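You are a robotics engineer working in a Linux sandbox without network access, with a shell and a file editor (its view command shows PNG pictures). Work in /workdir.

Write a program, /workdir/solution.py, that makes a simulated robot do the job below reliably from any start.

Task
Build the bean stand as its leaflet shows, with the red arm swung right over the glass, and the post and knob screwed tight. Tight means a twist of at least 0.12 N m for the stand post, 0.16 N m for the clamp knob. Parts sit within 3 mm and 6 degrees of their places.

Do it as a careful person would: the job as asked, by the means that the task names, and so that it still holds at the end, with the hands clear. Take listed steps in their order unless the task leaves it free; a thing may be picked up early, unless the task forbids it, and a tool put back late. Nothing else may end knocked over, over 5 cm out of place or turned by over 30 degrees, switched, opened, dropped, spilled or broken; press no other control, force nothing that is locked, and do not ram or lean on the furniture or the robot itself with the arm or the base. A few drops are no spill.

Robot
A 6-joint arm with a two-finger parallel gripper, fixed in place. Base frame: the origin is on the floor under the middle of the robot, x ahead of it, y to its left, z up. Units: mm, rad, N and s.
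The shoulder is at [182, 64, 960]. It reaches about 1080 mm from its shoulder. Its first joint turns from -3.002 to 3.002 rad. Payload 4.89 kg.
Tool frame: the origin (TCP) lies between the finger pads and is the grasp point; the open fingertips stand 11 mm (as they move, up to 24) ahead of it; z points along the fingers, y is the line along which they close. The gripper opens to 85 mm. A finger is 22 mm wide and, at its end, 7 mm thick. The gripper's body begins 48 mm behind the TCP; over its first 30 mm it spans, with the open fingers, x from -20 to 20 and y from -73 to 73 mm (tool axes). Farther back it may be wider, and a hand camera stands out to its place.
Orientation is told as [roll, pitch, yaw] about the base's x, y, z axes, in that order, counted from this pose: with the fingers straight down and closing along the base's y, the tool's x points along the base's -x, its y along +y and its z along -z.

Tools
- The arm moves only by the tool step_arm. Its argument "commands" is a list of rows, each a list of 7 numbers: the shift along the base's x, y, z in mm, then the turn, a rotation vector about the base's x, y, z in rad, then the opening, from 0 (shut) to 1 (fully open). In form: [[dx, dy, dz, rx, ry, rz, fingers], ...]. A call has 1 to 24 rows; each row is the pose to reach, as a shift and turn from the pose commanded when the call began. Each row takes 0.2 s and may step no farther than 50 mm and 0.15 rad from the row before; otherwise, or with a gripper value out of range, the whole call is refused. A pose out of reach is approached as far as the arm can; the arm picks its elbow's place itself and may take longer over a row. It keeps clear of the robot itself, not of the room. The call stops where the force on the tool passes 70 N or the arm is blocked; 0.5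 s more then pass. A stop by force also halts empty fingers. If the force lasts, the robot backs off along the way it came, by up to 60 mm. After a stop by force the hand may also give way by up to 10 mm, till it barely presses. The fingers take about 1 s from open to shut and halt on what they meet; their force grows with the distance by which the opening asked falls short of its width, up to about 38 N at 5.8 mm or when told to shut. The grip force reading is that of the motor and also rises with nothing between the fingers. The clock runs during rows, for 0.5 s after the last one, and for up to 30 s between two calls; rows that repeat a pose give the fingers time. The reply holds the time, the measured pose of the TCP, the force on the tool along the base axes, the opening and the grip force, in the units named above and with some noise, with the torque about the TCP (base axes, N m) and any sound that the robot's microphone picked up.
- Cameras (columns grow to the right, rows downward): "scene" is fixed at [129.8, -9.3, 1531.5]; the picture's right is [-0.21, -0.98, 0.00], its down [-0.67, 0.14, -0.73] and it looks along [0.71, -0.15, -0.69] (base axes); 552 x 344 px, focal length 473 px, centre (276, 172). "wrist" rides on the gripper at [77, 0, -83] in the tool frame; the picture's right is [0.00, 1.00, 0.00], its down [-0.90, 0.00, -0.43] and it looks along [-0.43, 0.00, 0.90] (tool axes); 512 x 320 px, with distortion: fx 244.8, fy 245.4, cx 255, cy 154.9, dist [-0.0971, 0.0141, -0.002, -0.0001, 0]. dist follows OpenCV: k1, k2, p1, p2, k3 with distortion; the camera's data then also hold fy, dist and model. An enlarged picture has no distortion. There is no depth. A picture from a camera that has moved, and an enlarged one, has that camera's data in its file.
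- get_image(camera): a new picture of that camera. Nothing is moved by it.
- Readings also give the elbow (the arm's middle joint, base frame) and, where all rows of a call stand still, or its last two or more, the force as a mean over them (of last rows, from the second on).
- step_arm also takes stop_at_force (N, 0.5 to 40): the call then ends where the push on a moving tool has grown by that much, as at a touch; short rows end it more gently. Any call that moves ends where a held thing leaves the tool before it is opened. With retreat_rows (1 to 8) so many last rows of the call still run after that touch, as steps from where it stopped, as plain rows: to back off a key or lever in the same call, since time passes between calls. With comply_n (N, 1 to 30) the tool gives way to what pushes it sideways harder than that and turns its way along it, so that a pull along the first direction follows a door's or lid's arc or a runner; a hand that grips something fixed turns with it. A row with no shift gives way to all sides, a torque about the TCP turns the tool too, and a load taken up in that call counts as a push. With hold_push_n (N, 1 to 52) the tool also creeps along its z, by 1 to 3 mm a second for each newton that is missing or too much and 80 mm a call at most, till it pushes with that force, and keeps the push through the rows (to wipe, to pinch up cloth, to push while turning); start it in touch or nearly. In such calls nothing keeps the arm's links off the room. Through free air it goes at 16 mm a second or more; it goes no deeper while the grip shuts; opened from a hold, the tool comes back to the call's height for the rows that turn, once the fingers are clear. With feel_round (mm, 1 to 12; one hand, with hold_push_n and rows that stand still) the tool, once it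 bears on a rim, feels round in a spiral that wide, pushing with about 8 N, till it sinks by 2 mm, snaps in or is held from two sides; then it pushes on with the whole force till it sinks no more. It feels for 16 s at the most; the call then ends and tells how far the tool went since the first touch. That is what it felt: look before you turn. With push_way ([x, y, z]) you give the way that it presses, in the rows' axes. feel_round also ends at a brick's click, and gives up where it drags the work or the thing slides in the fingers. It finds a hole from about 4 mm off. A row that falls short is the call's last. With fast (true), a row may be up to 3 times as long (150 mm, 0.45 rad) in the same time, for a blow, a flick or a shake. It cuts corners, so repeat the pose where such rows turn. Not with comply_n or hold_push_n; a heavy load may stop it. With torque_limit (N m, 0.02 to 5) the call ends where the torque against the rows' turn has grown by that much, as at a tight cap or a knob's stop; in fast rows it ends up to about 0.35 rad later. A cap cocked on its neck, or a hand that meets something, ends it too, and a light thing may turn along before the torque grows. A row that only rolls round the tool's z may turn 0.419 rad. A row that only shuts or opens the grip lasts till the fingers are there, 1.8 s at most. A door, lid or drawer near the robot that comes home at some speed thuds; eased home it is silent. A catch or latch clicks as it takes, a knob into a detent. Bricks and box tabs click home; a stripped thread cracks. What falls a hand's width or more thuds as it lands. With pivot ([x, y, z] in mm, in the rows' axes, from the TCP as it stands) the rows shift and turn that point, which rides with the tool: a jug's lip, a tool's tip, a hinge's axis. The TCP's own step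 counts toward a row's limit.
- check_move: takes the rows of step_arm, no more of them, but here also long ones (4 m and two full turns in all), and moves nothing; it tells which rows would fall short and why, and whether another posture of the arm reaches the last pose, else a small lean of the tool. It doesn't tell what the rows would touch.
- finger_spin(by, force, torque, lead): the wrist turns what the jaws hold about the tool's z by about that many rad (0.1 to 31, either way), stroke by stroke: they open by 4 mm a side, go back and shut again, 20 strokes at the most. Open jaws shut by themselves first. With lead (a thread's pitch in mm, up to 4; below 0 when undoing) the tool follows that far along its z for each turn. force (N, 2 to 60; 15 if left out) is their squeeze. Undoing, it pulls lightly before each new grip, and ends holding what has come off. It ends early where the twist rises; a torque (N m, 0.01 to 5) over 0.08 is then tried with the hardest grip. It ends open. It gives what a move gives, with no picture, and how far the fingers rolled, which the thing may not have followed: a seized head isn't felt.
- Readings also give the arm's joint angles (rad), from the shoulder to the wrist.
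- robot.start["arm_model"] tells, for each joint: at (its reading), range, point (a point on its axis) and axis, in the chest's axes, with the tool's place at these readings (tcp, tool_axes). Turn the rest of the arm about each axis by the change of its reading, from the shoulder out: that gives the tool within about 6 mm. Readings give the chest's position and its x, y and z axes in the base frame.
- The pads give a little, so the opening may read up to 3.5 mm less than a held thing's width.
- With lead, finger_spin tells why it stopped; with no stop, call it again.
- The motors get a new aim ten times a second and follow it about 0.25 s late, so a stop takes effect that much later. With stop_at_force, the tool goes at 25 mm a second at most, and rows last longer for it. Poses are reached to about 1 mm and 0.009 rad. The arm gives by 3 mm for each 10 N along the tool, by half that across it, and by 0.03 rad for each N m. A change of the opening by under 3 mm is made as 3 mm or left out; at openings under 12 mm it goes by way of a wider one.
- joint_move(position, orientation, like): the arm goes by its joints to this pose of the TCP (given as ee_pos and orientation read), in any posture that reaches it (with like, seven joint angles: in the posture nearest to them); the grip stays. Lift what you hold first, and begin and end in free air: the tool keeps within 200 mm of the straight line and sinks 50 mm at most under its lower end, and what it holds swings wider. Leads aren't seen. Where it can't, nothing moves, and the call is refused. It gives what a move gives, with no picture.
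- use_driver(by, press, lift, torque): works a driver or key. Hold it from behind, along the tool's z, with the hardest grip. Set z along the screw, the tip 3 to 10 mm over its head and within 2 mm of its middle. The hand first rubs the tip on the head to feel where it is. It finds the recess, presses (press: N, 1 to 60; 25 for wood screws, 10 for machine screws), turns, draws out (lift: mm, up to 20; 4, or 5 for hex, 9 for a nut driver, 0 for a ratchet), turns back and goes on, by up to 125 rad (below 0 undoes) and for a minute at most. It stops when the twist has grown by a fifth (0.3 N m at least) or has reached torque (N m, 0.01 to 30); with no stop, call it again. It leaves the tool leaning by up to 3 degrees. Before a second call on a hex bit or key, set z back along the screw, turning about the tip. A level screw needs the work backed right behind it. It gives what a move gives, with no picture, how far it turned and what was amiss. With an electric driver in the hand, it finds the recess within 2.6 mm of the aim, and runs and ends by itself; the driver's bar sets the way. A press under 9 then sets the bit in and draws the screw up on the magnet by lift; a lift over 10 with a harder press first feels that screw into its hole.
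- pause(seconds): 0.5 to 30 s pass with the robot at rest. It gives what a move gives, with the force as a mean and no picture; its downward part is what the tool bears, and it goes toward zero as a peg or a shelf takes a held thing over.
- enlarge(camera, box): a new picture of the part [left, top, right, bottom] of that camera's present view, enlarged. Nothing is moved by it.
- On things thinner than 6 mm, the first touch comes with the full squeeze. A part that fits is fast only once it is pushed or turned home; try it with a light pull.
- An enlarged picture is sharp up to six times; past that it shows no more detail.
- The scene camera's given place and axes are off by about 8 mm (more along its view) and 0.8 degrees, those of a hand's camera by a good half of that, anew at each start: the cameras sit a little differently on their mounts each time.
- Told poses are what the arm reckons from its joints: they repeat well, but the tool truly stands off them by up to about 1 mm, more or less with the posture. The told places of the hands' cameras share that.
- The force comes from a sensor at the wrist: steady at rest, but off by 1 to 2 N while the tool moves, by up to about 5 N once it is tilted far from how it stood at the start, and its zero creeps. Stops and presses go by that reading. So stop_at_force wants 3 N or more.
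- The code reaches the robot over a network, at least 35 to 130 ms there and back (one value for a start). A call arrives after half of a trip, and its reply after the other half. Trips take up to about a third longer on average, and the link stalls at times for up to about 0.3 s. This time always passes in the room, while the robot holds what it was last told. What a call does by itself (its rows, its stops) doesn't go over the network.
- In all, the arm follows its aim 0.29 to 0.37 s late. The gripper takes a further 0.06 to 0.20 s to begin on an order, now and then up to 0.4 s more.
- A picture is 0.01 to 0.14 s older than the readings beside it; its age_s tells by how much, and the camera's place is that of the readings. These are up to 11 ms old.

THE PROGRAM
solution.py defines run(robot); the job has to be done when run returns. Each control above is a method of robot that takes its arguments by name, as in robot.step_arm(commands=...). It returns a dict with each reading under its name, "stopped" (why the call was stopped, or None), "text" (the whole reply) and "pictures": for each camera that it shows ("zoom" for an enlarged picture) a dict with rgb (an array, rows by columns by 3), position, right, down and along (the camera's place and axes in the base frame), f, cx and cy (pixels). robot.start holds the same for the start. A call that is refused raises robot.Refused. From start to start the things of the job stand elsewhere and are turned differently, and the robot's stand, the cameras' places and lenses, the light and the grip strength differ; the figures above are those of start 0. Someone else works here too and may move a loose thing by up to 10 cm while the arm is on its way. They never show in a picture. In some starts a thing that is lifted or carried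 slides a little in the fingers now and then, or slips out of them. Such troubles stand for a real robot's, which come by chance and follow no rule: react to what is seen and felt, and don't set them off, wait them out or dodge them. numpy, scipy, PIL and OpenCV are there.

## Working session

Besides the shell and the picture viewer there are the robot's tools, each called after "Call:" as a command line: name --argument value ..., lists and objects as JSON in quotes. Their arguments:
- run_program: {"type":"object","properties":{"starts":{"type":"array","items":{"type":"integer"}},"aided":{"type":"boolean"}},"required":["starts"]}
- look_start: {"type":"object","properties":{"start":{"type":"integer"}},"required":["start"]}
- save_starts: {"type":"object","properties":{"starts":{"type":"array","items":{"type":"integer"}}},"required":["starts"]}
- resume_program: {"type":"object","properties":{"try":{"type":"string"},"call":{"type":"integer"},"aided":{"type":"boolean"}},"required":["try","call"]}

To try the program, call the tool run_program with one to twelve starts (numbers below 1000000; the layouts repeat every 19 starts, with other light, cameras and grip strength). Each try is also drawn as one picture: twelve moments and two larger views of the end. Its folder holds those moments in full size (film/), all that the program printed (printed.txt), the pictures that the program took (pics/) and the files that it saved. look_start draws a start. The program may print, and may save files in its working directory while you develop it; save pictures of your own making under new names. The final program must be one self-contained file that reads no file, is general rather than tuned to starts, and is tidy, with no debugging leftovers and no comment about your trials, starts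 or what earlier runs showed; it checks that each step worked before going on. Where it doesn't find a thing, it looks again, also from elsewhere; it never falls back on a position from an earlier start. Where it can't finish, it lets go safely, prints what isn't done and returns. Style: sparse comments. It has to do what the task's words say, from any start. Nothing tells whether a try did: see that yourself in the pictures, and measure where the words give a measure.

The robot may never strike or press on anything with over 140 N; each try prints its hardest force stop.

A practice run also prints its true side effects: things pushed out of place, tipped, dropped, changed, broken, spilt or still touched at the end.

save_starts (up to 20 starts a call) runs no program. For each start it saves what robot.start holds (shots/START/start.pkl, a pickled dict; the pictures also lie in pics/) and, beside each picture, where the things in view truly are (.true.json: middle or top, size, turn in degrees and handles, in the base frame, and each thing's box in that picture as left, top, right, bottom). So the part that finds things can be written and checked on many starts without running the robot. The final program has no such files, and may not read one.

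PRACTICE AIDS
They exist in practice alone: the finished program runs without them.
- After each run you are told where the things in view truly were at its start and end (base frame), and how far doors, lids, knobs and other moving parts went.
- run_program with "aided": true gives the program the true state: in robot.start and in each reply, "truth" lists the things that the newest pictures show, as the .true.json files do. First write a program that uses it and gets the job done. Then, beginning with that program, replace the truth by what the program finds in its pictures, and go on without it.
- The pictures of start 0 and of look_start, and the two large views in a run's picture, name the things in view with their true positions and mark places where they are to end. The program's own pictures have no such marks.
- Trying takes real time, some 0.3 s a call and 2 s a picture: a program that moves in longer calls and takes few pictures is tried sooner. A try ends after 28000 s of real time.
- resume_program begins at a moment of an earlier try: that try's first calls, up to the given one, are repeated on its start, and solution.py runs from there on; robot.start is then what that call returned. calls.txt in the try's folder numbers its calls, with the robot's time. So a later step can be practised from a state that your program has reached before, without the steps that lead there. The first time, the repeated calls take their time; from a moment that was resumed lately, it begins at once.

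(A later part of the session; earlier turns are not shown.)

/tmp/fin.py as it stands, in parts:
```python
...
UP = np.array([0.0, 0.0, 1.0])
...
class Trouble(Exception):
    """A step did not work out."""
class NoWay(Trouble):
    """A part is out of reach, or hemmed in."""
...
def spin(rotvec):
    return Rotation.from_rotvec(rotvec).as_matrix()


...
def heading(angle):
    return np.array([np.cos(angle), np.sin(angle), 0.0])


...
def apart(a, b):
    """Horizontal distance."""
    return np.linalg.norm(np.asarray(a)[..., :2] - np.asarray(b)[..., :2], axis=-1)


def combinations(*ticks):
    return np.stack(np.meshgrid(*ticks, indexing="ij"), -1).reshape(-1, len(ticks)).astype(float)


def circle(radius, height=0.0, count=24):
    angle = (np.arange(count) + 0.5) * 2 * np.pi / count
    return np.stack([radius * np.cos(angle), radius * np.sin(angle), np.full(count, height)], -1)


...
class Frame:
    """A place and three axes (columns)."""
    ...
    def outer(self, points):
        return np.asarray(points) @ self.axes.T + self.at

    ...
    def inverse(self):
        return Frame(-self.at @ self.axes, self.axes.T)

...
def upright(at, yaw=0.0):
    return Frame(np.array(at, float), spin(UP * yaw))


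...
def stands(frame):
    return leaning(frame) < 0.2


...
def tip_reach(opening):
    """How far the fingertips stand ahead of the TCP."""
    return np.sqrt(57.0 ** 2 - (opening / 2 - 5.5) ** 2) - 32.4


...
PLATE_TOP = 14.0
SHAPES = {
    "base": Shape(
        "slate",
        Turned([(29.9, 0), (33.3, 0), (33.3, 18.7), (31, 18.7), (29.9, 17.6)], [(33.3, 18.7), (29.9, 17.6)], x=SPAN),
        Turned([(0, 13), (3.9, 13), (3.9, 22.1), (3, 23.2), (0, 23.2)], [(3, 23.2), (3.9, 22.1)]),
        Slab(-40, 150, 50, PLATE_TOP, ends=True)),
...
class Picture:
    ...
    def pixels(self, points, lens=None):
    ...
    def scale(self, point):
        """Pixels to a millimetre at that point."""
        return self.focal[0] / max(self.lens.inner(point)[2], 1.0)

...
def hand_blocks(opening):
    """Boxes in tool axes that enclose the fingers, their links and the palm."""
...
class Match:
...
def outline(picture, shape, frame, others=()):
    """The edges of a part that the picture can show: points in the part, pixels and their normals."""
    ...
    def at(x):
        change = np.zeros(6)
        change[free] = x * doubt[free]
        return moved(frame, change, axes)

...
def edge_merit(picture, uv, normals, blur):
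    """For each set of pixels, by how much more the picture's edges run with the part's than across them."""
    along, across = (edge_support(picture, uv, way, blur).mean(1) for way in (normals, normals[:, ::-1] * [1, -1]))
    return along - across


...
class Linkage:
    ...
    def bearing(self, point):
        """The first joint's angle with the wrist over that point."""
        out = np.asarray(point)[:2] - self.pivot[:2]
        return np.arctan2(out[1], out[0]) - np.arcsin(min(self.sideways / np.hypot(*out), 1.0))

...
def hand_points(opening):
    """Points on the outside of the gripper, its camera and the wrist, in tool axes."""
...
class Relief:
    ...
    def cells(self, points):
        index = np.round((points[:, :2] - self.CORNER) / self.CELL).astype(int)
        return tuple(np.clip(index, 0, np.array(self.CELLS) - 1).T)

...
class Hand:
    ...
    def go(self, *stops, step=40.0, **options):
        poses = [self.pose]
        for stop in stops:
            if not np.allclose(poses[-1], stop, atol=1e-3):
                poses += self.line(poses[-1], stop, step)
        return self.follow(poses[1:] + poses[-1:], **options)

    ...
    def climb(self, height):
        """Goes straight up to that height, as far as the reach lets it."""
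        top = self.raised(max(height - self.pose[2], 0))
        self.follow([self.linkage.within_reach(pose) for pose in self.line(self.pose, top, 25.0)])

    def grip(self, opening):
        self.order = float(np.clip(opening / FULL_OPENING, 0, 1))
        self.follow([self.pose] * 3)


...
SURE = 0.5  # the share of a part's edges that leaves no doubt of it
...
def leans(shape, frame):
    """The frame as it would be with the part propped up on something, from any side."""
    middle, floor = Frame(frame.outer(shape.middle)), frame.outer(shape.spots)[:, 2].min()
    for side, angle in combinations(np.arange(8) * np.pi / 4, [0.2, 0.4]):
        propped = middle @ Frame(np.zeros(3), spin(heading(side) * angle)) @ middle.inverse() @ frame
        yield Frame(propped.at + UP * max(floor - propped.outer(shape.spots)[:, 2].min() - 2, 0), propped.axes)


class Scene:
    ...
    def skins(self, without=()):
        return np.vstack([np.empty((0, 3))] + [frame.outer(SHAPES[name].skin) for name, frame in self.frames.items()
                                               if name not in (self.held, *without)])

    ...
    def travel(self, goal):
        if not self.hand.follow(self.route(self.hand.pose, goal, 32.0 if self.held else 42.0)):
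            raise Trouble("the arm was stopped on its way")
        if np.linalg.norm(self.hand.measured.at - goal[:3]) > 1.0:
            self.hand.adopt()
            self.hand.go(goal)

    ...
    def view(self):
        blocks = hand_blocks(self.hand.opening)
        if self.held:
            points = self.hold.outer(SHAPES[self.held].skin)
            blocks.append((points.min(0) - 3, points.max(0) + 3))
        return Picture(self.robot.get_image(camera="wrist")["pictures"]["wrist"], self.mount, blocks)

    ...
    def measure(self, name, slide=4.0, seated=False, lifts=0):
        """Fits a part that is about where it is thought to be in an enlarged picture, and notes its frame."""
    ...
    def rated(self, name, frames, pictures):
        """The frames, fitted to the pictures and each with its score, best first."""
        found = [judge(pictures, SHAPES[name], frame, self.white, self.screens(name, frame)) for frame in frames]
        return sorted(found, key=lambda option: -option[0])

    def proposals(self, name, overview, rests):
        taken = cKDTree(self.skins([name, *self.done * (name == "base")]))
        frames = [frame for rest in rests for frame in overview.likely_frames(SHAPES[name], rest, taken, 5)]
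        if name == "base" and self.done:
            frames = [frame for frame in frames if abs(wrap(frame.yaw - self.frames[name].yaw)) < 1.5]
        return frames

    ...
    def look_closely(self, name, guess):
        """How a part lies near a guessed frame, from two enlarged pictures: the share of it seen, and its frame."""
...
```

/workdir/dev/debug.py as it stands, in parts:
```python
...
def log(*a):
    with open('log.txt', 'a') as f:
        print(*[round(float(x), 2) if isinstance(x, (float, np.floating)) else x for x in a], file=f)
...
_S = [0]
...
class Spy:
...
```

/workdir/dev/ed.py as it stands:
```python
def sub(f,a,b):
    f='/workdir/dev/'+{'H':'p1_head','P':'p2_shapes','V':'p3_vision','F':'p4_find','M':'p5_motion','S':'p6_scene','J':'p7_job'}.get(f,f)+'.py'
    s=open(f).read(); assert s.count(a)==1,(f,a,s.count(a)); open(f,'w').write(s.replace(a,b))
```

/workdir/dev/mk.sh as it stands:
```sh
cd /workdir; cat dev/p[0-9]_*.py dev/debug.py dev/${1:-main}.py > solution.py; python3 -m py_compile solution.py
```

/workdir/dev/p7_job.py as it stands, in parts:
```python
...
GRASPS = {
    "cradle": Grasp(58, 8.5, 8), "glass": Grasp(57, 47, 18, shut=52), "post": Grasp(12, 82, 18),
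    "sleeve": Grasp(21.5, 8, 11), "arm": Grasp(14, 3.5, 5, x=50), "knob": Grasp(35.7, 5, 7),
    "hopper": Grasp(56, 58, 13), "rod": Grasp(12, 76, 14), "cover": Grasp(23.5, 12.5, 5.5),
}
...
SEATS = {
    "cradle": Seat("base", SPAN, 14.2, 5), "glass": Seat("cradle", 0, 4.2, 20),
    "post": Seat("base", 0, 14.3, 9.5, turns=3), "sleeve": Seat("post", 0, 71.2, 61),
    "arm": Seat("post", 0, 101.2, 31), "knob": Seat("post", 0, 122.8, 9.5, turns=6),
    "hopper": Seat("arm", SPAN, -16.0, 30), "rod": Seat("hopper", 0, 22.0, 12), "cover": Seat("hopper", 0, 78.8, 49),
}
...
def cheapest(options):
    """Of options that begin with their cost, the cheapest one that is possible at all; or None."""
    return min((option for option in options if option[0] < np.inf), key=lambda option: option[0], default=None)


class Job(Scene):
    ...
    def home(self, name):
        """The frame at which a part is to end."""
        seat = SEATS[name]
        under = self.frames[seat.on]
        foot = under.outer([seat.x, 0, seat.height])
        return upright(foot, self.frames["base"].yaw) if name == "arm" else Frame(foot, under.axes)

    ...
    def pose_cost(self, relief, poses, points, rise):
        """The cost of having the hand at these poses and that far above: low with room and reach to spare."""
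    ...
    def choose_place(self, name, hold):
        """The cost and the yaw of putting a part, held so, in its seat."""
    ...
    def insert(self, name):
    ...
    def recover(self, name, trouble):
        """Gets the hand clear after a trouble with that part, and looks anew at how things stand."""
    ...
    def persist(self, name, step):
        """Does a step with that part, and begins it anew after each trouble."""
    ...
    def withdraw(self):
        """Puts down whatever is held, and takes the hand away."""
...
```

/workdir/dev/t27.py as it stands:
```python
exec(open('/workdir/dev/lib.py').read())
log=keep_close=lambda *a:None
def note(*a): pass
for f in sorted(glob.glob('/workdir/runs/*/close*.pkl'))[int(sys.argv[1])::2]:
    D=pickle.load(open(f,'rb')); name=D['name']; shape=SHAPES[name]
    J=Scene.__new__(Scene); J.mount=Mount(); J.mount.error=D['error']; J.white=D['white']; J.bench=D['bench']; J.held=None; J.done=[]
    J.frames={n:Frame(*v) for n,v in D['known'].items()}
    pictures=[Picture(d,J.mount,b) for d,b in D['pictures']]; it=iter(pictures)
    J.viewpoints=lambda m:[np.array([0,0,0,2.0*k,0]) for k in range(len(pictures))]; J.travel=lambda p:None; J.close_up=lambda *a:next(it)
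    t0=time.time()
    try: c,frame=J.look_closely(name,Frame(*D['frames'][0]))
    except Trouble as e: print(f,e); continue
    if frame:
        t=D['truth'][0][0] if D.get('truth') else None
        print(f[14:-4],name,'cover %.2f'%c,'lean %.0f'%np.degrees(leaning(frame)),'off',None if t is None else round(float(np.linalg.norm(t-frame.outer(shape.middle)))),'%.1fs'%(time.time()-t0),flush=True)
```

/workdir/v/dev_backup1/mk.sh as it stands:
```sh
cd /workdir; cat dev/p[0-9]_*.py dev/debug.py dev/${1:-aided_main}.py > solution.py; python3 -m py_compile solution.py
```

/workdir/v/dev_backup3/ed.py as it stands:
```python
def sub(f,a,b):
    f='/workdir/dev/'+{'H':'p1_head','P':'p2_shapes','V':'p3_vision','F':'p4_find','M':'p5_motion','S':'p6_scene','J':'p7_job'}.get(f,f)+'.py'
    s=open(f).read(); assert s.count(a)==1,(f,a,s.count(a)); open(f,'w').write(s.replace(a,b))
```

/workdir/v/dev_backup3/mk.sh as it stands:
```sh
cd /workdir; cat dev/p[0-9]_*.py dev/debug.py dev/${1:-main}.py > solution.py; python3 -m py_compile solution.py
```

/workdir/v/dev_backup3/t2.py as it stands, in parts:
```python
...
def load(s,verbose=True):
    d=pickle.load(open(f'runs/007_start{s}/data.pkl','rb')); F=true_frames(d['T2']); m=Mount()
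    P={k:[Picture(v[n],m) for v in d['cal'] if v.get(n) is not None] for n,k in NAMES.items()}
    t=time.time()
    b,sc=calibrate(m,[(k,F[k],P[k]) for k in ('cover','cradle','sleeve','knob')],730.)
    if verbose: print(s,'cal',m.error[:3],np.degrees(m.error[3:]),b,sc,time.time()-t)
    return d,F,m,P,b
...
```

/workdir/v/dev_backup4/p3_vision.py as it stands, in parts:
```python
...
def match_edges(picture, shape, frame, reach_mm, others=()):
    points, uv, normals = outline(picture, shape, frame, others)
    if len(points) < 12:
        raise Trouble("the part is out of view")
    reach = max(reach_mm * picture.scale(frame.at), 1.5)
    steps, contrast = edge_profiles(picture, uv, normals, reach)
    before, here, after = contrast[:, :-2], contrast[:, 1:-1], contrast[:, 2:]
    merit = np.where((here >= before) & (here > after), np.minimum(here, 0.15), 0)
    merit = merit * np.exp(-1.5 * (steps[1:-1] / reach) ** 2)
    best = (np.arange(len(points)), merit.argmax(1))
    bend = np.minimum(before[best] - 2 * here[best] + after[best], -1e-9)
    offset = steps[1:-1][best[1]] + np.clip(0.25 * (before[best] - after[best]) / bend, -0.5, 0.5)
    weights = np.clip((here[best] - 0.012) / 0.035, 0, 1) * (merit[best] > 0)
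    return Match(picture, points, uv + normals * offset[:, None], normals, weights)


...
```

View /workdir/v/a.png

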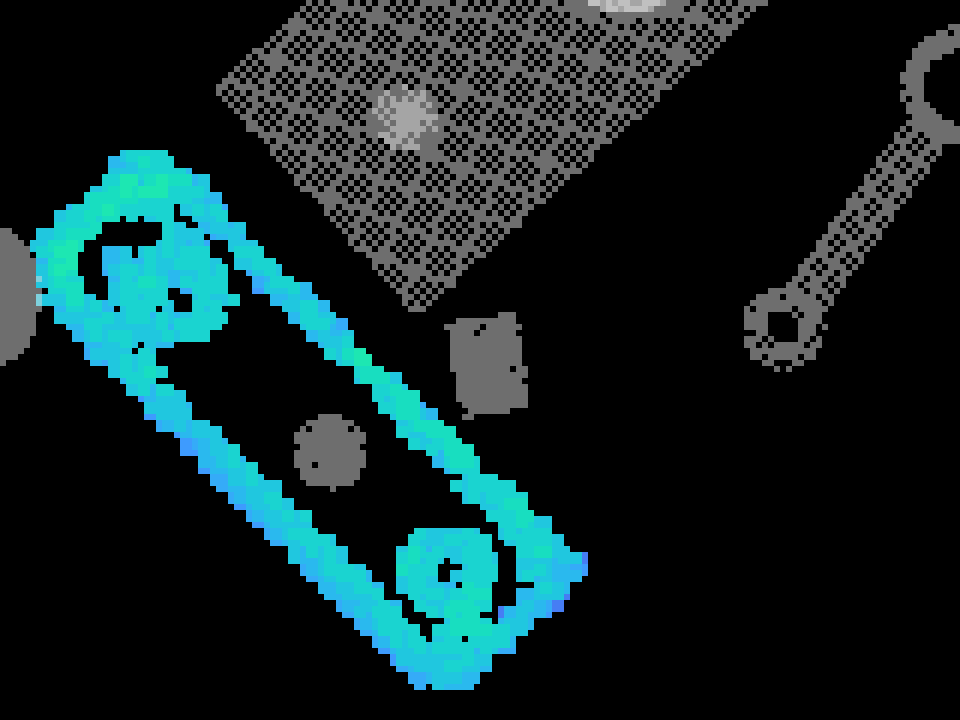

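```bash
cd /workdir; (python3 dev/t27.py 0 > /tmp/old0.txt 2>&1 & python3 dev/t27.py 1 > /tmp/old1.txt 2>&1; wait); cat /tmp/old0.txt /tmp/old1.txt | wc -l; cat > /tmp/e.py <<'EOF'
import sys; sys.path.insert(0,'/workdir/dev')
from ed import sub
sub('F','''def scour(pictures, shape, rest, place, reach):''','''def best_shift(pictures, shape, frame, shifts, blur):
    """The merit and the frame after that one of the shifts that suits the pictures best."""
    merit = np.zeros(len(shifts))
    for picture in pictures:
        points, _, normals = outline(picture, shape, frame)
        few = slice(None, None, len(points) // 100 + 1)
        if len(points) > 20:
            uv = picture.pixels(frame.outer(points[few]) + shifts[:, None])
            merit += edge_merit(picture, uv, normals[few], blur * picture.scale(frame.outer(shape.middle)))
    return merit.max(), Frame(frame.at + shifts[merit.argmax()], frame.axes)


def prop_up(pictures, shape, frame, bench):
    """The frame, leaned and shifted in ever smaller steps for as long as that suits the pictures better."""
    for angle in (0.4, 0.4, 0.2, 0.2, 0.1, 0.1, 0.05):
        middle, ticks = Frame(frame.outer(shape.middle)), np.linspace(-30, 30, 9) * angle
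        shifts, options = combinations(ticks, ticks, ticks[1:-1]), []
        for axis in [*circle(1, 0, 8), UP, -UP, 0 * UP]:
            turned = middle @ Frame(np.zeros(3), spin(axis * angle)) @ middle.inverse() @ frame
            turned.at[2] += max(bench - turned.outer(shape.spots)[:, 2].min(), 0)
            possible = shifts[shifts[:, 2] > bench - 3 - turned.outer(shape.spots)[:, 2].min()]
            options.append(best_shift(pictures, shape, turned, possible, max(4 * angle, 0.8)))
        frame = max(options, key=lambda option: option[0])[1]
    return frame


def scour(pictures, shape, rest, place, reach):''')
sub('F','''        score = np.zeros(len(shifts))
        for picture in pictures:
            points, _, normals = outline(picture, shape, frame)
            few = slice(None, None, len(points) // 100 + 1)
            if len(points) > 20:
                uv = picture.pixels(frame.outer(points[few]) + shifts[:, None])
                score += edge_merit(picture, uv, normals[few], 1.2 * picture.scale(place))
        found.append((score.max(), Frame(frame.at + shifts[score.argmax()], frame.axes)))
''','''        found.append(best_shift(pictures, shape, frame, shifts, 1.2))
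''')
sub('S','''def leans(shape, frame):
    """The frame as it would be with the part propped up on something, from any side."""
    middle, floor = Frame(frame.outer(shape.middle)), frame.outer(shape.spots)[:, 2].min()
    for side, angle in combinations(np.arange(8) * np.pi / 4, [0.2, 0.4]):
        propped = middle @ Frame(np.zeros(3), spin(heading(side) * angle)) @ middle.inverse() @ frame
        yield Frame(propped.at + UP * max(floor - propped.outer(shape.spots)[:, 2].min() - 2, 0), propped.axes)


''','')
sub('S','''        if fits and fits[0][0] < SURE:
            propped = [frame for _, rough in fits[:2] for frame in leans(shape, rough)]
''','''        if not fits or fits[0][0] < SURE:
            rough = [frame for _, frame in fits[:2] + self.rated(name, frames, pictures)[:2]]
            propped = [prop_up(pictures, shape, frame, self.bench) for frame in rough]
''')
EOF
python3 /tmp/e.py
```

```text
177
```

```bash
cd /workdir; (python3 dev/t27.py 0 > /tmp/new0.txt 2>&1 & python3 dev/t27.py 1 > /tmp/new1.txt 2>&1; wait); cat > dev/cmp27.py <<'EOF'
import sys
def rd(p):
    o={}
    for k in '01':
        for l in open(f'/tmp/{p}{k}.txt'):
            w=l.split()
            if len(w)>7 and w[2]=='cover': o[w[0]]=(w[1],float(w[3]),w[5],w[7],w[8])
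            else: print(p,l.strip()[:150])
    return o
a,b=rd(sys.argv[1]),rd(sys.argv[2])
for k in sorted(set(a)|set(b)):
    x,y=a.get(k),b.get(k)
    if not x or not y or abs(x[1]-y[1])>0.035 or (y[1]>0.27 and y[1]<0.5): print(k,x,y and y[1:])
EOF
python3 dev/cmp27.py old new
```

```text
029_start23/close013 ('glass', 0.4, '85', '1', '2.4s') (0.48, '85', '2', '4.3s')
029_start23/close016 ('glass', 0.38, '85', '1', '2.8s') (0.39, '85', '0', '3.5s')
030_start28/close013 ('glass', 0.47, '0', '3', '3.4s') (0.56, '0', '2', '4.5s')
030_start40/close011 ('glass', 0.49, '87', '1', '2.3s') (0.43, '85', '2', '3.6s')
030_start40/close014 ('glass', 0.46, '87', '1', '2.4s') (0.44, '85', '2', '3.8s')
031_start44/close008 ('glass', 0.32, '86', '2', '2.9s') (0.35, '85', '2', '4.1s')
032_start45/close020 ('post', 0.43, '91', '11', '3.4s') (0.43, '91', '11', '5.7s')
032_start48/close062 ('knob', 0.32, '99', '231', '1.5s') (0.28, '83', '229', '4.7s')
032_start48/close067 ('knob', 0.33, '179', '230', '1.4s') (0.33, '179', '230', '3.2s')
032_start48/close075 ('knob', 0.29, '89', '255', '1.4s') (0.29, '89', '255', '3.3s')
032_start48/close081 ('knob', 0.36, '88', '261', '1.4s') (0.29, '79', '246', '3.6s')
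032_start48/close089 ('knob', 0.27, '96', '286', '2.8s') (0.17, '87', '293', '4.5s')
032_start48/close093 ('knob', 0.37, '99', '246', '1.3s') (0.25, '90', '252', '3.6s')
032_start48/close105 ('knob', 0.34, '99', '244', '1.5s') (0.3, '163', '245', '3.3s')
032_start48/close115 ('knob', 0.29, '89', '242', '1.6s') (0.33, '86', '244', '3.5s')
032_start49/close014 ('post', 0.31, '0', '26', '2.9s') (0.79, '0', '1', '5.6s')
032_start49/close017 ('post', 0.38, '0', '21', '3.3s') (0.78, '0', '1', '6.3s')
032_start49/close024 ('post', 0.37, '0', '18', '3.3s') (0.72, '0', '1', '5.9s')
032_start49/close032 ('post', 0.39, '0', '12', '3.6s') (0.71, '0', '2', '6.4s')
032_start49/close091 ('hopper', 0.33, '92', '51', '3.9s') (0.34, '92', '51', '6.6s')
032_start49/close096 ('hopper', 0.35, '91', '51', '4.3s') (0.36, '91', '51', '6.5s')
032_start49/close100 ('hopper', 0.35, '91', '51', '4.4s') (0.35, '91', '51', '6.4s')
032_start49/close104 ('hopper', 0.34, '91', '51', '4.7s') (0.35, '91', '51', '6.8s')
045_start71/close001 ('post', 0.25, '99', 'None', '3.4s') (0.2, '90', 'None', '5.6s')
046_start73/close035 None (0.92, '0', 'None', '4.3s')
046_start74/close002 ('cradle', 0.61, '20', 'None', '2.4s') (0.91, '16', 'None', '4.0s')
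046_start74/close012 ('glass', 0.44, '84', 'None', '3.5s') (0.46, '86', 'None', '4.0s')
046_start74/close016 ('glass', 0.48, '86', 'None', '3.2s') (0.48, '86', 'None', '3.8s')
046_start74/close017 ('glass', 0.1, '102', 'None', '2.6s') (0.17, '151', 'None', '3.1s')
046_start74/close019 ('glass', 0.25, '73', 'None', '2.0s') (0.21, '90', 'None', '3.5s')
046_start75/close008 ('glass', 0.41, '85', 'None', '3.3s') (0.4, '85', 'None', '3.9s')
046_start75/close011 ('glass', 0.41, '85', 'None', '3.5s') (0.4, '85', 'None', '4.2s')
046_start75/close013 ('glass', 0.39, '84', 'None', '3.3s') (0.39, '84', 'None', '3.7s')
046_start76/close011 ('glass', 0.25, '22', 'None', '2.6s') (0.4, '34', 'None', '3.8s')
046_start76/close015 ('glass', 0.24, '11', 'None', '2.7s') (0.39, '34', 'None', '4.0s')
046_start76/close022 ('glass', 0.19, '86', 'None', '1.9s') (0.26, '106', 'None', '3.6s')
046_start76/close023 ('glass', 0.2, '12', 'None', '2.6s') (0.43, '34', 'None', '4.0s')
046_start76/close026 ('glass', 0.16, '77', 'None', '2.8s') (0.2, '25', 'None', '3.2s')
046_start76/close028 ('glass', 0.25, '93', 'None', '2.9s') (0.19, '93', 'None', '3.8s')
046_start76/close033 ('glass', 0.22, '11', 'None', '3.7s') (0.41, '35', 'None', '3.9s')
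046_start76/close034 ('glass', 0.32, '92', 'None', '2.4s') (0.28, '92', 'None', '3.9s')
046_start76/close038 ('glass', 0.16, '94', 'None', '3.4s') (0.2, '92', 'None', '3.9s')
046_start76/close046 ('glass', 0.15, '80', 'None', '2.3s') (0.2, '100', 'None', '3.0s')
```

```bash
cd /workdir; cat > /tmp/e.py <<'EOF'
import sys; sys.path.insert(0,'/workdir/dev')
from ed import sub
sub('H','''class Dropped(Trouble):''','''class Unseen(Trouble):
    """A part is out of the camera's view."""


class Dropped(Trouble):''')
sub('S','''    def proposals(self, name, overview, rests):
        taken = cKDTree(self.skins([name, *self.done * (name == "base")]))
''','''    def proposals(self, name, overview, rests, on=None):
        taken = cKDTree(self.skins([name, on, *self.done * (name == "base")]))
''')
sub('S','''[Frame(UP * PLATE_TOP) @ rest for rest in rests])''','''[Frame(UP * PLATE_TOP) @ rest for rest in rests], on="base")''')
sub('S','''        options += self.rated(name, [self.frames[name]] if name in self.frames else [], pictures)
        if changed:
''','''        if name in self.frames:
            options += [(score + 0.3, frame) for score, frame in self.rated(name, [self.frames[name]], pictures)]
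        if changed:
''')
sub('S','''        found = cover > (0.28 if SHAPES[name].clear else 0.38)''','''        found = cover > (0.31 if SHAPES[name].clear else 0.38)''')
sub('M','''    def rise(self, points):''','''    def crowding(self, points):
        """The share, over all margins, of the points that do not keep them."""
        return np.mean([points[:, 2] < grown[self.cells(points)] for grown in self.grown])

    def rise(self, points):''')
sub('J','''        if name not in self.done and apart(self.measure(name, 3.0).at, frame.at) > 2.5:
            raise Trouble(f"the {name} has moved")
''','''        with suppress(Unseen):
            if name not in self.done and apart(self.measure(name, 3.0).at, frame.at) > 2.5:
                raise Trouble(f"the {name} has moved")
''')
sub('J','''    def set_down(self):
''','''    def drag_clear(self, name):
        """Draws a low part that is hemmed in toward free room, under the shut fingertips."""
        hand, shape, frame, relief = self.hand, SHAPES[name], self.frames[name], self.relief([name])
        skin, middle, points, options = frame.outer(shape.skin), frame.outer(shape.middle), hand_points(0), []
        top = np.array([*middle[:2], skin[apart(skin, middle) < 12, 2].max() + tip_reach(0)])
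        for way, turn in combinations(np.arange(16) * np.pi / 8, np.arange(-5, 6) * 0.5):
            shifts = np.outer([0, 15, 30, 45], heading(way))
            poses = [np.array([*top + shift, self.linkage.bearing(top) + turn, 0]) for shift in shifts]
            crowding = sum(relief.crowding(frame.outer(shape.spots) + shift) for shift in shifts)
            options.append((self.pose_cost(relief, poses, points, 60) + 200 * crowding, poses[0], shifts[-1]))
        if not cheapest(options) or stands(frame) and shape.height > 60:
            raise NoWay(f"no way to take the {name}")
        _, pose, shift = cheapest(options)
        hand.grip(0)
        self.travel(pose + [0, 0, 60, 0, 0])
        hand.go(pose + [0, 0, 10, 0, 0], pose - [0, 0, 5, 0, 0], step=5, stop_at_force=4)
        log("dragging", name, hand.pose - pose, shift, hand.reading["contact_force"])
        hand.go(hand.pose + [*shift, 0, 0], step=5, stop_at_force=10)
        self.frames[name] = Frame(frame.at + 0.7 * (hand.pose - pose)[:3] * [1, 1, 0], frame.axes)
        hand.climb(hand.pose[2] + 60)
        self.look_again(name)

    def look_again(self, name):
        seen, frame = self.look_closely(name, self.frames[name])
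        if seen < 0.31:
            raise Trouble(f"the {name} did not stay where it was put")
        self.frames[name] = frame

    def set_down(self):
''')
sub('J','''            seen, frame = self.look_closely(name, self.frames[name])
            if seen < 0.28:
                raise Trouble(f"the {name} did not stay where it was put")
            self.frames[name] = frame
''','''            self.look_again(name)
''')
sub('J','''                raise NoWay(f"no way to take the {name}")
            if self.grasp is GRASPS[name] and self.choose_place(name, self.hold)[1] is not None:
                return
            self.set_down()
''','''                self.drag_clear(name)
            elif self.grasp is GRASPS[name] and self.choose_place(name, self.hold)[1] is not None:
                return
            else:
                self.set_down()
''')
sub('J','''            over_seat = apart((hand.measured @ self.hold).at, self.home(name).at) < 20
            self.frames[name] = self.home(name) if over_seat else upright([*hand.pose[:2], self.bench])
''','''            frame, home = hand.measured @ self.hold, self.home(name)
            self.frames[name] = home if apart(frame.at, home.at) < 20 else upright([*frame.at[:2], self.bench], frame.yaw)
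''')
EOF
python3 /tmp/e.py; sed -i 's/raise Trouble("the part is out of view")/raise Unseen("the part is out of view")/' dev/p*.py
cat > dev/resume_main.py <<'EOF'
def run(robot):
    robot = Spy(robot)
    try:
        robot.start['pictures']['wrist'] = robot.get_image(camera='wrist')['pictures']['wrist']
        d, first = (pickle.load(open(f'/workdir/runs/{RUN}/{f}.pkl', 'rb')) for f in (PK, 'survey2'))
        job = Job(robot)
        job.mount.error, job.bench, job.white, job.fixtures = d['error'], d['bench'], d['white'], d['fixtures']
        job.frames = {n: Frame(*f) for n, f in d['frames'].items()}
        job.done = list(d['done'])
        job.first_views = [Picture(p, job.mount, hand_blocks(85)) for r in first['rows'][:2] for p in r]
        places = np.array([f[0][:2] for f in first['frames'].values()])
        spots = combinations(*(np.arange(low, high, 20) for low, high in zip(places.min(0), places.max(0))), job.bench)
        job.free_spots = spots[Delaunay(places).find_simplex(spots[:, :2]) >= 0]
        name = [n for n in SEATS if n not in job.done][0]
        job.frames[name] = upright([*job.hand.pose[:2], job.bench])
        _S[0] = 10
        job.recover(name, Dropped())
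        job.persist(name, partial(job.fit, name))
        print('fitted', name)
        job.withdraw()
    except Exception as e:
        log(traceback.format_exc()); print('FAILED', repr(e))
RUN, PK = '046_start74', 'again14'
EOF
sh dev/mk.sh resume_main; for s in 73 74 75 76; do t=$(grep "RETRY Dropped" runs/046_start$s/log.txt | tail -1 | awk '{print $9}'); grep " $t s" runs/046_start$s/calls.txt; done
```

```text
299 624.5 s step_arm
300 624.5 s get_image
341 731.4 s step_arm
342 731.4 s get_image
363 749.0 s step_arm
364 749.0 s get_image
157 315.5 s step_arm
```

Call:
resume_program --try "046_start74" --call 342

```text
start 74: the program ran to its end; ended at 935 s after 99 calls; force stops 0; side effects: none; picture: runs/047_start74/film.png
truly, at the start (base frame, mm): stand base middle [760.0, 37.0, 741.0], turned -48.0 degrees; glass cradle middle [943.0, -64.0, 742.0], turned -149.0 degrees; measuring glass middle [883.0, -228.0, 763.0], turned 134.0 degrees; spacer sleeve middle [514.0, -15.0, 745.0], turned 120.0 degrees; swing arm middle [699.0, -78.0, 741.0], turned -36.0 degrees; bean hopper middle [665.0, 230.0, 772.0], turned 138.0 degrees; stopper rod middle [614.0, 105.0, 806.0], turned -45.0 degrees; hopper cover middle [818.0, -160.0, 742.0], turned -112.0 degrees; stand post middle [573.0, 64.0, 800.0], turned -45.0 degrees; clamp knob middle [797.0, -257.0, 741.0], turned 51.0 degrees; blue bulb adapter middle [422.0, 136.0, 777.0], turned -45.0 degrees; green bulb adapter middle [479.0, 193.0, 777.0], turned -45.0 degrees; red bulb middle [361.0, 197.0, 772.0], turned -45.0 degrees
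truly, at the end (base frame, mm): stand base middle [760.0, 37.0, 741.0], turned -48.0 degrees; glass cradle middle [790.0, 4.0, 756.0], turned -134.0 degrees; measuring glass middle [789.0, 5.0, 781.0], turned -67.0 degrees; spacer sleeve middle [723.0, 79.0, 830.0], turned 30.0 degrees; swing arm middle [699.0, -78.0, 741.0], turned -36.0 degrees; bean hopper middle [665.0, 230.0, 772.0], turned 138.0 degrees; stopper rod middle [614.0, 105.0, 806.0], turned -45.0 degrees; hopper cover middle [818.0, -160.0, 742.0], turned -112.0 degrees; stand post middle [723.0, 79.0, 810.0], turned -71.0 degrees; clamp knob middle [797.0, -257.0, 741.0], turned 51.0 degrees; bean stand leaflet middle [950.0, 179.0, 863.0], turned -45.0 degrees; green bulb adapter middle [479.0, 193.0, 777.0], turned -45.0 degrees; blue bulb adapter middle [422.0, 136.0, 777.0], turned -45.0 degrees
truly, parts that move: brown mailer left inner wall turns from 90 (shut) to 0 (open) degrees: 0 at the start, 0 to 0 on the way, 0 at the end; brown mailer left lid wing turns from 90 (shut) to 0 (open) degrees: 0 at the start, 0 to 0 on the way, 0 at the end; brown mailer left outer wall turns from 90 (shut) to 0 (open) degrees: -0 at the start, -0 to -0 on the way, -0 at the end; brown mailer left front ear turns from 90 (shut) to 0 (open) degrees: -0 at the start, -0 to -0 on the way, -0 at the end
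fitted sleeve
```

```bash
cd /workdir; cut -c1-220 runs/047_start74/log.txt | grep -v "  find"; sed -i "s/^RUN, PK = .*/RUN, PK = '046_start76', 'again6'/" dev/resume_main.py; sh dev/mk.sh resume_main
```

```text
  relocate sleeve [(1.46, array([642.,  51., 741.]), 90), (0.52, array([643.,  50., 741.]), 90), (0.48, array([709.,  99., 755.]), 90), (0.3, array([590.,   6., 745.]), 0), (0.28, array([ 972., -251.,  741.]), 90), (0.25
  [1] close sleeve [657.06  53.38 741.14] 0.71 90.45
dragging sleeve [-0.14 -0.48 -1.58  0.    0.  ] [ -0. -45.   0.] [-0.1, -0.2, 0.9]
  [2] close sleeve [658.12  39.11 740.55] 0.83 89.61
gripped sleeve [-0.05 -0.07 -0.29] 22.0 27.9 [0.14 0.3 ]
set down sleeve [-0.05  0.32 -0.93] 89.89 [0.19 0.29]
  [3] close sleeve [ 626.85 -101.24  740.68] 0.76 89.91
gripped sleeve [ 0.19 -0.37  0.13] 22.0 27.9 [ 0.2 -0.5]
  [4] hold sleeve [612.45 -94.69 778.88] 0.95 [-0.61  0.12  1.31] [ 0.01 -0.7   0.02]
set down sleeve [-0.09 -0.51 -1.47] 0.11 [-1.32  1.08]
  [5] measure sleeve [612.98 -96.65 730.24] 0.98 [0. 0.] [-0.22 -0.04 -0.03]
  neighbour sleeve 0.85
  [6] measure sleeve [612.53 -97.14 730.  ] 0.97 [0. 0.] [-0.45 -0.48 -0.23]
gripped sleeve [ 0.82 -0.05  0.24] 20.9 27.8 [0.24 0.  ]
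  [7] measure post [723.24  78.9  743.67] 0.84 [0. 0.] [-0.88  0.73 -0.35]
  [8] hold sleeve [768.6   74.73 890.55] 0.99 [0.05 0.   0.61] [-0.03 -0.31 -0.  ]
  [9] hold sleeve [723.06  79.53 880.22] 1.0 [ 0.04  0.03 -0.11] [-0.03 -0.09 -0.  ]
over seat sleeve [-0.03 -0.22  4.37] [-0.08  0.01]
inserted sleeve 0 [-0.01  0.12  0.08] [0.2, -0.4, 1.7]
  [10] measure sleeve [722.98  79.59 815.01] 0.9 [0. 0.] [-0.26  0.69  0.15]
placed sleeve [-0.26  0.69  0.15] [0. 0.] 0.0 [-1.49  0.28 85.89] 
```

Call:
resume_program --try "046_start76" --call 157

```text
start 76: the program ran to its end; ended at 553 s after 101 calls; force stops 0; side effects: none; picture: runs/048_start76/film.png
truly, at the start (base frame, mm): stand base middle [928.0, 89.0, 741.0], turned -51.0 degrees; glass cradle middle [988.0, -206.0, 742.0], turned -1.0 degrees; measuring glass middle [1019.0, -63.0, 763.0], turned -11.0 degrees; spacer sleeve middle [940.0, -95.0, 745.0], turned 146.0 degrees; swing arm middle [806.0, 40.0, 741.0], turned -70.0 degrees; bean hopper middle [641.0, 1.0, 772.0], turned -46.0 degrees; stopper rod middle [720.0, 140.0, 806.0], turned -45.0 degrees; hopper cover middle [759.0, -117.0, 742.0], turned -127.0 degrees; stand post middle [679.0, 99.0, 800.0], turned -45.0 degrees; clamp knob middle [690.0, -80.0, 741.0], turned -118.0 degrees; blue bulb adapter middle [528.0, 172.0, 777.0], turned -45.0 degrees; green bulb adapter middle [585.0, 228.0, 777.0], turned -45.0 degrees; red bulb middle [467.0, 233.0, 772.0], turned -45.0 degrees; blue bulb middle [524.0, 289.0, 772.0], turned -45.0 degrees; dome night light middle [407.0, 293.0, 773.0], turned -45.0 degrees; yellow bulb adapter middle [463.0, 350.0, 777.0], turned -45.0 degrees
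truly, at the end (base frame, mm): stand base middle [928.0, 89.0, 741.0], turned -51.0 degrees; glass cradle middle [956.0, 54.0, 756.0], turned 13.0 degrees; measuring glass middle [955.0, 54.0, 781.0], turned -53.0 degrees; spacer sleeve middle [940.0, -95.0, 745.0], turned 146.0 degrees; swing arm middle [806.0, 40.0, 741.0], turned -70.0 degrees; bean hopper middle [641.0, 1.0, 772.0], turned -46.0 degrees; stopper rod middle [720.0, 140.0, 806.0], turned -45.0 degrees; hopper cover middle [759.0, -117.0, 742.0], turned -127.0 degrees; stand post middle [679.0, 99.0, 800.0], turned -45.0 degrees; clamp knob middle [690.0, -80.0, 741.0], turned -118.0 degrees; bean stand leaflet middle [1056.0, 215.0, 863.0], turned -45.0 degrees
truly, parts that move: brown mailer back wall turns from 90 (shut) to 0 (open) degrees: -0 at the start, -0 to -0 on the way, -0 at the end; brown mailer left inner wall turns from 90 (shut) to 0 (open) degrees: 0 at the start, 0 to 0 on the way, 0 at the end; brown mailer left wall top turns from 90 (shut) to 0 (open) degrees: 0 at the start, 0 to 0 on the way, 0 at the end; brown mailer left outer wall turns from 90 (shut) to 0 (open) degrees: -0 at the start, -0 to -0 on the way, -0 at the end; brown mailer left front ear turns from 90 (shut) to 0 (open) degrees: -0 at the start, -0 to -0 on the way, -0 at the end; brown mailer left lid wing turns from 90 (shut) to 0 (open) degrees: 0 at the start, 0 to 0 on the way, 0 at the end; brown mailer left back ear turns from 90 (shut) to 0 (open) degrees: 0 at the start, 0 to 0 on the way, 0 at the end
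fitted glass
```

```bash
cd /workdir; cut -c1-220 runs/048_start76/log.txt | grep -v "  find" | head -60
```

```text
  relocate glass [(0.74, array([1023.,  116.,  756.]), 85), (0.48, array([878., 298., 756.]), 85), (0.47, array([1000.,  114.,  756.]), 85), (0.4, array([1097., -209.,  763.]), 180), (0.38, array([992., 113., 763.]), 0),
  [1] close glass [994.87  90.34 743.08] 0.34 34.17
  [2] close glass [902.96 266.76 751.73] 0.25 92.38
  [3] close glass [994.92  89.99 743.15] 0.4 34.52
  [4] close glass [1094.19 -208.74  800.55] 0.13 179.06
  nothing there
  nothing there
  nothing there
  [5] close glass [463.09 539.59 760.68] 0.2 85.5
gripped glass [ 0.92 -0.35 -0.05] 54.0 16.1 [ 0.69 -0.3 ]
  [6] hold glass [ 982.62 -166.97  778.98] 0.36 [-2.27 -0.12  1.66] [ 0.03 -0.11 -0.04]
set down glass [ 1.25 -0.28  1.81] 0.47 [-0.32 -0.9 ]
  [7] measure glass [ 977.7  -165.81  730.2 ] 0.59 [0. 0.] [-2.95  0.38  0.22]
  neighbour sleeve 0.7
  neighbour glass 0.63
  [8] measure glass [ 978.01 -165.57  730.36] 0.5 [0. 0.] [0.31 0.25 0.17]
gripped glass [-0.38  0.07  0.54] 56.0 9.5 [-0.32 -0.3 ]
  [9] measure cradle [955.76  53.46 743.93] 0.9 [0. 0.] [ 0.63 -0.64  0.04]
  [10] hold glass [989.25  85.78 782.1 ] 0.42 [-2.67  0.06  0.38] [-0.08 -0.07  0.03]
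  [11] hold glass [954.21  53.79 771.45] 0.45 [ 0.26  0.04 -0.42] [ 0.07 -0.13 -0.02]
over seat glass [0.01 0.57 4.58] [-0.09 -0.3 ]
inserted glass 0 [0.81 0.74 1.  ] [0.7, 0.1, 2.3]
  [12] measure glass [953.86  53.83 748.64] 0.53 [0. 0.] [-1.9   0.38  0.51]
placed glass [-1.9   0.38  0.51] [0. 0.] 0.0 [99.59 -0.8  18.67] 
```

```bash
cd /workdir; sed -i "s/^RUN, PK = .*/RUN, PK = '046_start73', 'again10'/" dev/resume_main.py; sh dev/mk.sh resume_main; python3 -c "
import pickle
for r,k in (('73','again10'),('75','again10')): print(pickle.load(open(f'runs/046_start{r}/{k}.pkl','rb'))['done'])"
```

```text
['cradle', 'glass', 'post', 'sleeve']
['cradle', 'glass', 'post', 'sleeve', 'arm']
```

Call:
resume_program --try "046_start73" --call 300

```text
start 73: the program ran to its end; ended at 864 s after 119 calls; force stops 0; side effects: none; picture: runs/049_start73/film.png
truly, at the start (base frame, mm): stand base middle [836.0, 93.0, 741.0], turned -30.0 degrees; glass cradle middle [1069.0, -98.0, 742.0], turned 62.0 degrees; measuring glass middle [916.0, -82.0, 763.0], turned 118.0 degrees; spacer sleeve middle [739.0, 265.0, 745.0], turned -166.0 degrees; swing arm middle [790.0, -107.0, 741.0], turned -42.0 degrees; bean hopper middle [626.0, -60.0, 772.0], turned 81.0 degrees; stopper rod middle [649.0, 140.0, 806.0], turned -45.0 degrees; hopper cover middle [533.0, 43.0, 742.0], turned 68.0 degrees; stand post middle [608.0, 99.0, 800.0], turned -45.0 degrees; clamp knob middle [725.0, -141.0, 741.0], turned -29.0 degrees
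truly, at the end (base frame, mm): stand base middle [836.0, 93.0, 741.0], turned -30.0 degrees; glass cradle middle [876.0, 71.0, 756.0], turned 77.0 degrees; measuring glass middle [877.0, 71.0, 781.0], turned 127.0 degrees; spacer sleeve middle [788.0, 120.0, 830.0], turned 164.0 degrees; swing arm middle [835.0, 95.0, 854.0], turned -28.0 degrees; bean hopper middle [626.0, -60.0, 772.0], turned 81.0 degrees; stopper rod middle [649.0, 140.0, 806.0], turned -45.0 degrees; hopper cover middle [533.0, 43.0, 742.0], turned 68.0 degrees; stand post middle [788.0, 120.0, 810.0], turned -62.0 degrees; clamp knob middle [725.0, -141.0, 741.0], turned -29.0 degrees; bean stand leaflet middle [985.0, 215.0, 863.0], turned -45.0 degrees
truly, parts that move: brown mailer left inner wall turns from 90 (shut) to 0 (open) degrees: 0 at the start, 0 to 0 on the way, 0 at the end; brown mailer left lid wing turns from 90 (shut) to 0 (open) degrees: 0 at the start, 0 to 0 on the way, 0 at the end; brown mailer lid turns from 90 (shut) to 0 (open) degrees: -0 at the start, -0 to -0 on the way, -0 at the end
Trouble: the part slipped out of the fingers.
fitted arm
```

```bash
cd /workdir; cut -c1-200 runs/049_start73/log.txt | grep -v "  find" | head -40; sed -i "s/^RUN, PK = .*/RUN, PK = '046_start75', 'again10'/" dev/resume_main.py; sh dev/mk.sh resume_main
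```

```text
  relocate arm [(1.99, array([846.,  41., 755.]), 0), (0.66, array([846.,  41., 755.]), 0), (0.33, array([891.,  48., 741.]), 0), (0.31, array([944.,  23., 741.]), 0), (0.31, array([919., -26., 741.])
  [1] close arm [802.18  70.7  744.35] 0.74 0.0
  [2] measure arm [802.18  70.33 744.78] 0.91 [0. 0.] [-0.   -0.38  0.42]
  neighbour arm 0.67
  neighbour knob 0.73
  [3] measure arm [802.04  70.27 744.88] 0.95 [0. 0.] [-0.14 -0.06  0.1 ]
gripped arm [ 0.04 -0.24  0.41] 26.0 34.8 [-0.58  0.  ]
STOP 48 step_arm 724.7 [802.4, 70.5, 882.3] stopped in row 5: the held thing left the tool; the commanded pose is now the measured one
RETRY Dropped('the part slipped out of the fingers') 724.7 [802.4   70.5  882.3   -0.58  -0.  ] 
  relocate arm [(2.04, array([843.,  43., 755.]), 0), (0.68, array([843.,  43., 755.]), 0), (0.66, array([852.,  47., 741.]), 0), (0.31, array([940.,   7., 741.]), 0), (0.31, array([940.,  14., 741.])
  [4] close arm [798.64  72.87 744.74] 0.76 0.0
  [5] measure arm [798.5   72.5  744.77] 0.89 [0. 0.] [-0.14 -0.37  0.02]
  [6] measure arm [798.62  72.63 744.99] 0.92 [0. 0.] [0.12 0.13 0.22]
gripped arm [ 0.08  0.18 -0.11] 26.0 34.6 [-0.58  0.15]
  [7] hold arm [722.78 -27.97 780.37] 0.8 [0.   0.02 0.44] [0.   0.67 0.09]
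set down arm [-0.03  0.11 -0.05] 0.27 [-0.25  0.14]
  [8] measure arm [722.62 -27.57 730.73] 0.93 [0. 0.] [0.15 0.14 0.28]
  [9] measure arm [722.53 -27.77 731.14] 0.97 [0. 0.] [-0.09 -0.2   0.4 ]
gripped arm [-0.18 -0.1  -0.17] 14.0 35.0 [-0.25  0.  ]
  [10] measure base [787.54 119.32 730.65] 0.56 [0. 0.] [-1.15  1.39 -0.02]
  [11] measure post [788.57 120.76 745.87] 0.88 [0. 0.] [ 2.78 -0.18  0.28]
  [12] hold arm [813.88 106.46 892.  ] 0.96 [0.72 0.03 1.53] [-0.03  0.05 -0.  ]
  [13] hold arm [789.12 121.16 882.25] 0.99 [-0.    0.03  0.09] [-0.04 -0.04  0.  ]
over seat arm [-0.14  0.12  4.19] [-0.5 -0. ]
inserted arm 0 [-0.61 -0.22 -0.81] [0.6, -0.3, 4.3]
  [14] measure arm [788.61 120.35 847.32] 0.6 [0.21 0.26] [ 0.03 -0.41  0.24]
placed arm [ 0.03 -0.41  0.24] [0.21 0.26] 0.32 [  0.44   1.41 116.66] 
```

Call:
resume_program --try "046_start75" --call 364

```text
start 75: the program ran to its end; ended at 1164 s after 157 calls; force stops 0; side effects: none; picture: runs/050_start75/film.png
truly, at the start (base frame, mm): stand base middle [772.0, 174.0, 741.0], turned -50.0 degrees; glass cradle middle [967.0, -45.0, 742.0], turned -66.0 degrees; measuring glass middle [844.0, -8.0, 763.0], turned -57.0 degrees; spacer sleeve middle [792.0, -58.0, 745.0], turned -141.0 degrees; swing arm middle [647.0, 89.0, 741.0], turned 113.0 degrees; bean hopper middle [645.0, 338.0, 772.0], turned -102.0 degrees; stopper rod middle [578.0, 211.0, 806.0], turned -45.0 degrees; hopper cover middle [711.0, -116.0, 742.0], turned 44.0 degrees; stand post middle [537.0, 170.0, 800.0], turned -45.0 degrees; clamp knob middle [578.0, 19.0, 741.0], turned -128.0 degrees; yellow bulb adapter middle [322.0, 421.0, 777.0], turned -45.0 degrees; blue bulb middle [383.0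, 360.0, 772.0], turned -45.0 degrees; dome night light middle [265.0, 364.0, 773.0], turned -45.0 degrees; red bulb middle [326.0, 303.0, 772.0], turned -45.0 degrees; green bulb adapter middle [443.0, 299.0, 777.0], turned -45.0 degrees; blue bulb adapter middle [387.0, 243.0, 777.0], turned -45.0 degrees
truly, at the end (base frame, mm): stand base middle [772.0, 174.0, 741.0], turned -50.0 degrees; glass cradle middle [802.0, 141.0, 756.0], turned -24.0 degrees; measuring glass middle [802.0, 140.0, 781.0], turned 102.0 degrees; spacer sleeve middle [736.0, 216.0, 830.0], turned -121.0 degrees; swing arm middle [768.0, 173.0, 855.0], turned -54.0 degrees; bean hopper middle [645.0, 338.0, 772.0], turned -102.0 degrees; stopper rod middle [578.0, 211.0, 806.0], turned -45.0 degrees; hopper cover middle [711.0, -116.0, 742.0], turned 44.0 degrees; stand post middle [736.0, 216.0, 810.0], turned -55.0 degrees; clamp knob middle [736.0, 216.0, 878.0], turned -70.0 degrees; bean stand leaflet middle [921.0, 281.0, 863.0], turned -45.0 degrees; green bulb adapter middle [443.0, 299.0, 777.0], turned -45.0 degrees
truly, parts that move: brown mailer left inner wall turns from 90 (shut) to 0 (open) degrees: 0 at the start, 0 to 0 on the way, 0 at the end; brown mailer left front ear turns from 90 (shut) to 0 (open) degrees: -0 at the start, -0 to -0 on the way, -0 at the end; brown mailer left outer wall turns from 90 (shut) to 0 (open) degrees: -0 at the start, -0 to -0 on the way, -0 at the end; brown mailer left lid wing turns from 90 (shut) to 0 (open) degrees: 0 at the start, 0 to 0 on the way, 0 at the end; brown mailer left wall top turns from 90 (shut) to 0 (open) degrees: 0 at the start, 0 to 0 on the way, 0 at the end
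fitted knob
```

```bash
cd /workdir; cut -c1-200 runs/050_start75/log.txt | grep -v "  find" | head -40
```

```text
  relocate knob [(1.15, array([772., 212., 756.]), 0), (0.64, array([813., 210., 742.]), 0), (0.55, array([771., 211., 742.]), 0), (0.53, array([769., 210., 756.]), 180), (0.52, array([759., 264., 749
  [1] close knob [774.23 214.19 744.51] 0.51 0.0
  [2] measure knob [774.21 214.56 744.55] 0.63 [0. 0.] [-0.01  0.36  0.04]
gripped knob [-0.33 -0.02 -0.08] 36.0 25.7 [0.76 0.42]
  [3] hold knob [777.2    1.62 782.77] 0.77 [ 0.55 -0.14 -1.16] [-0.04 -0.21 -0.02]
set down knob [0.49 0.32 0.69] 0.45 [-0.19  0.42]
  [4] measure knob [777.61   1.87 731.04] 0.65 [0. 0.] [-0.08  0.35 -0.06]
  neighbour cover 0.63
  neighbour knob 0.73
  [5] measure knob [777.91   1.61 731.2 ] 0.78 [0. 0.] [ 0.3  -0.26  0.16]
gripped knob [-0.68  0.39 -0.14] 36.0 25.4 [-0.19  0.  ]
  [6] measure post [736.55 215.32 746.36] 0.68 [0. 0.] [-1.65  0.34 -0.33]
  [7] hold knob [782.63 220.4  894.39] 0.74 [-0.12 -0.04 -0.64] [ 0.07  0.39 -0.  ]
  [8] hold knob [736.42 215.19 882.34] 0.72 [ 0.07 -0.01  0.  ] [ 0.02  0.22 -0.  ]
over seat knob [-0.14 -0.52  3.84] [ 0.12 -0.01]
inserted knob 0 [ 0.04 -0.23  7.24] [-0.5, -0.1, 0.9]
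['fingers rolled: 15.603', 'strokes: 7'] [736.7  215.3  901.2    0.22  -0.02]
['fingers rolled: 15.359', 'strokes: 6'] [736.4  215.1  898.2   -2.57   0.01]
['fingers rolled: 4.939', 'strokes: 3'] [736.7  215.1  897.1   -1.22  -0.01]
  twist on [0.06 0.06 0.05 0.07 0.05 0.05 0.06 0.05 0.06 0.05 0.05 0.06 0.06 0.05] [-0.3, 0.3, -0.4]
  twist [0.05 0.06 0.05 0.06 0.05 0.05 0.06 0.06 0.05 0.01 0.01 0.02 0.03 0.15] 21 [0.9, -0.9, -0.7]
  [9] measure knob [736.88 215.18 869.16] 0.69 [0. 0.] [ 0.33 -0.13 -0.  ]
placed knob [ 0.33 -0.13 -0.  ] [0. 0.] 0.0 [ -0.78   0.3  138.11] 
```

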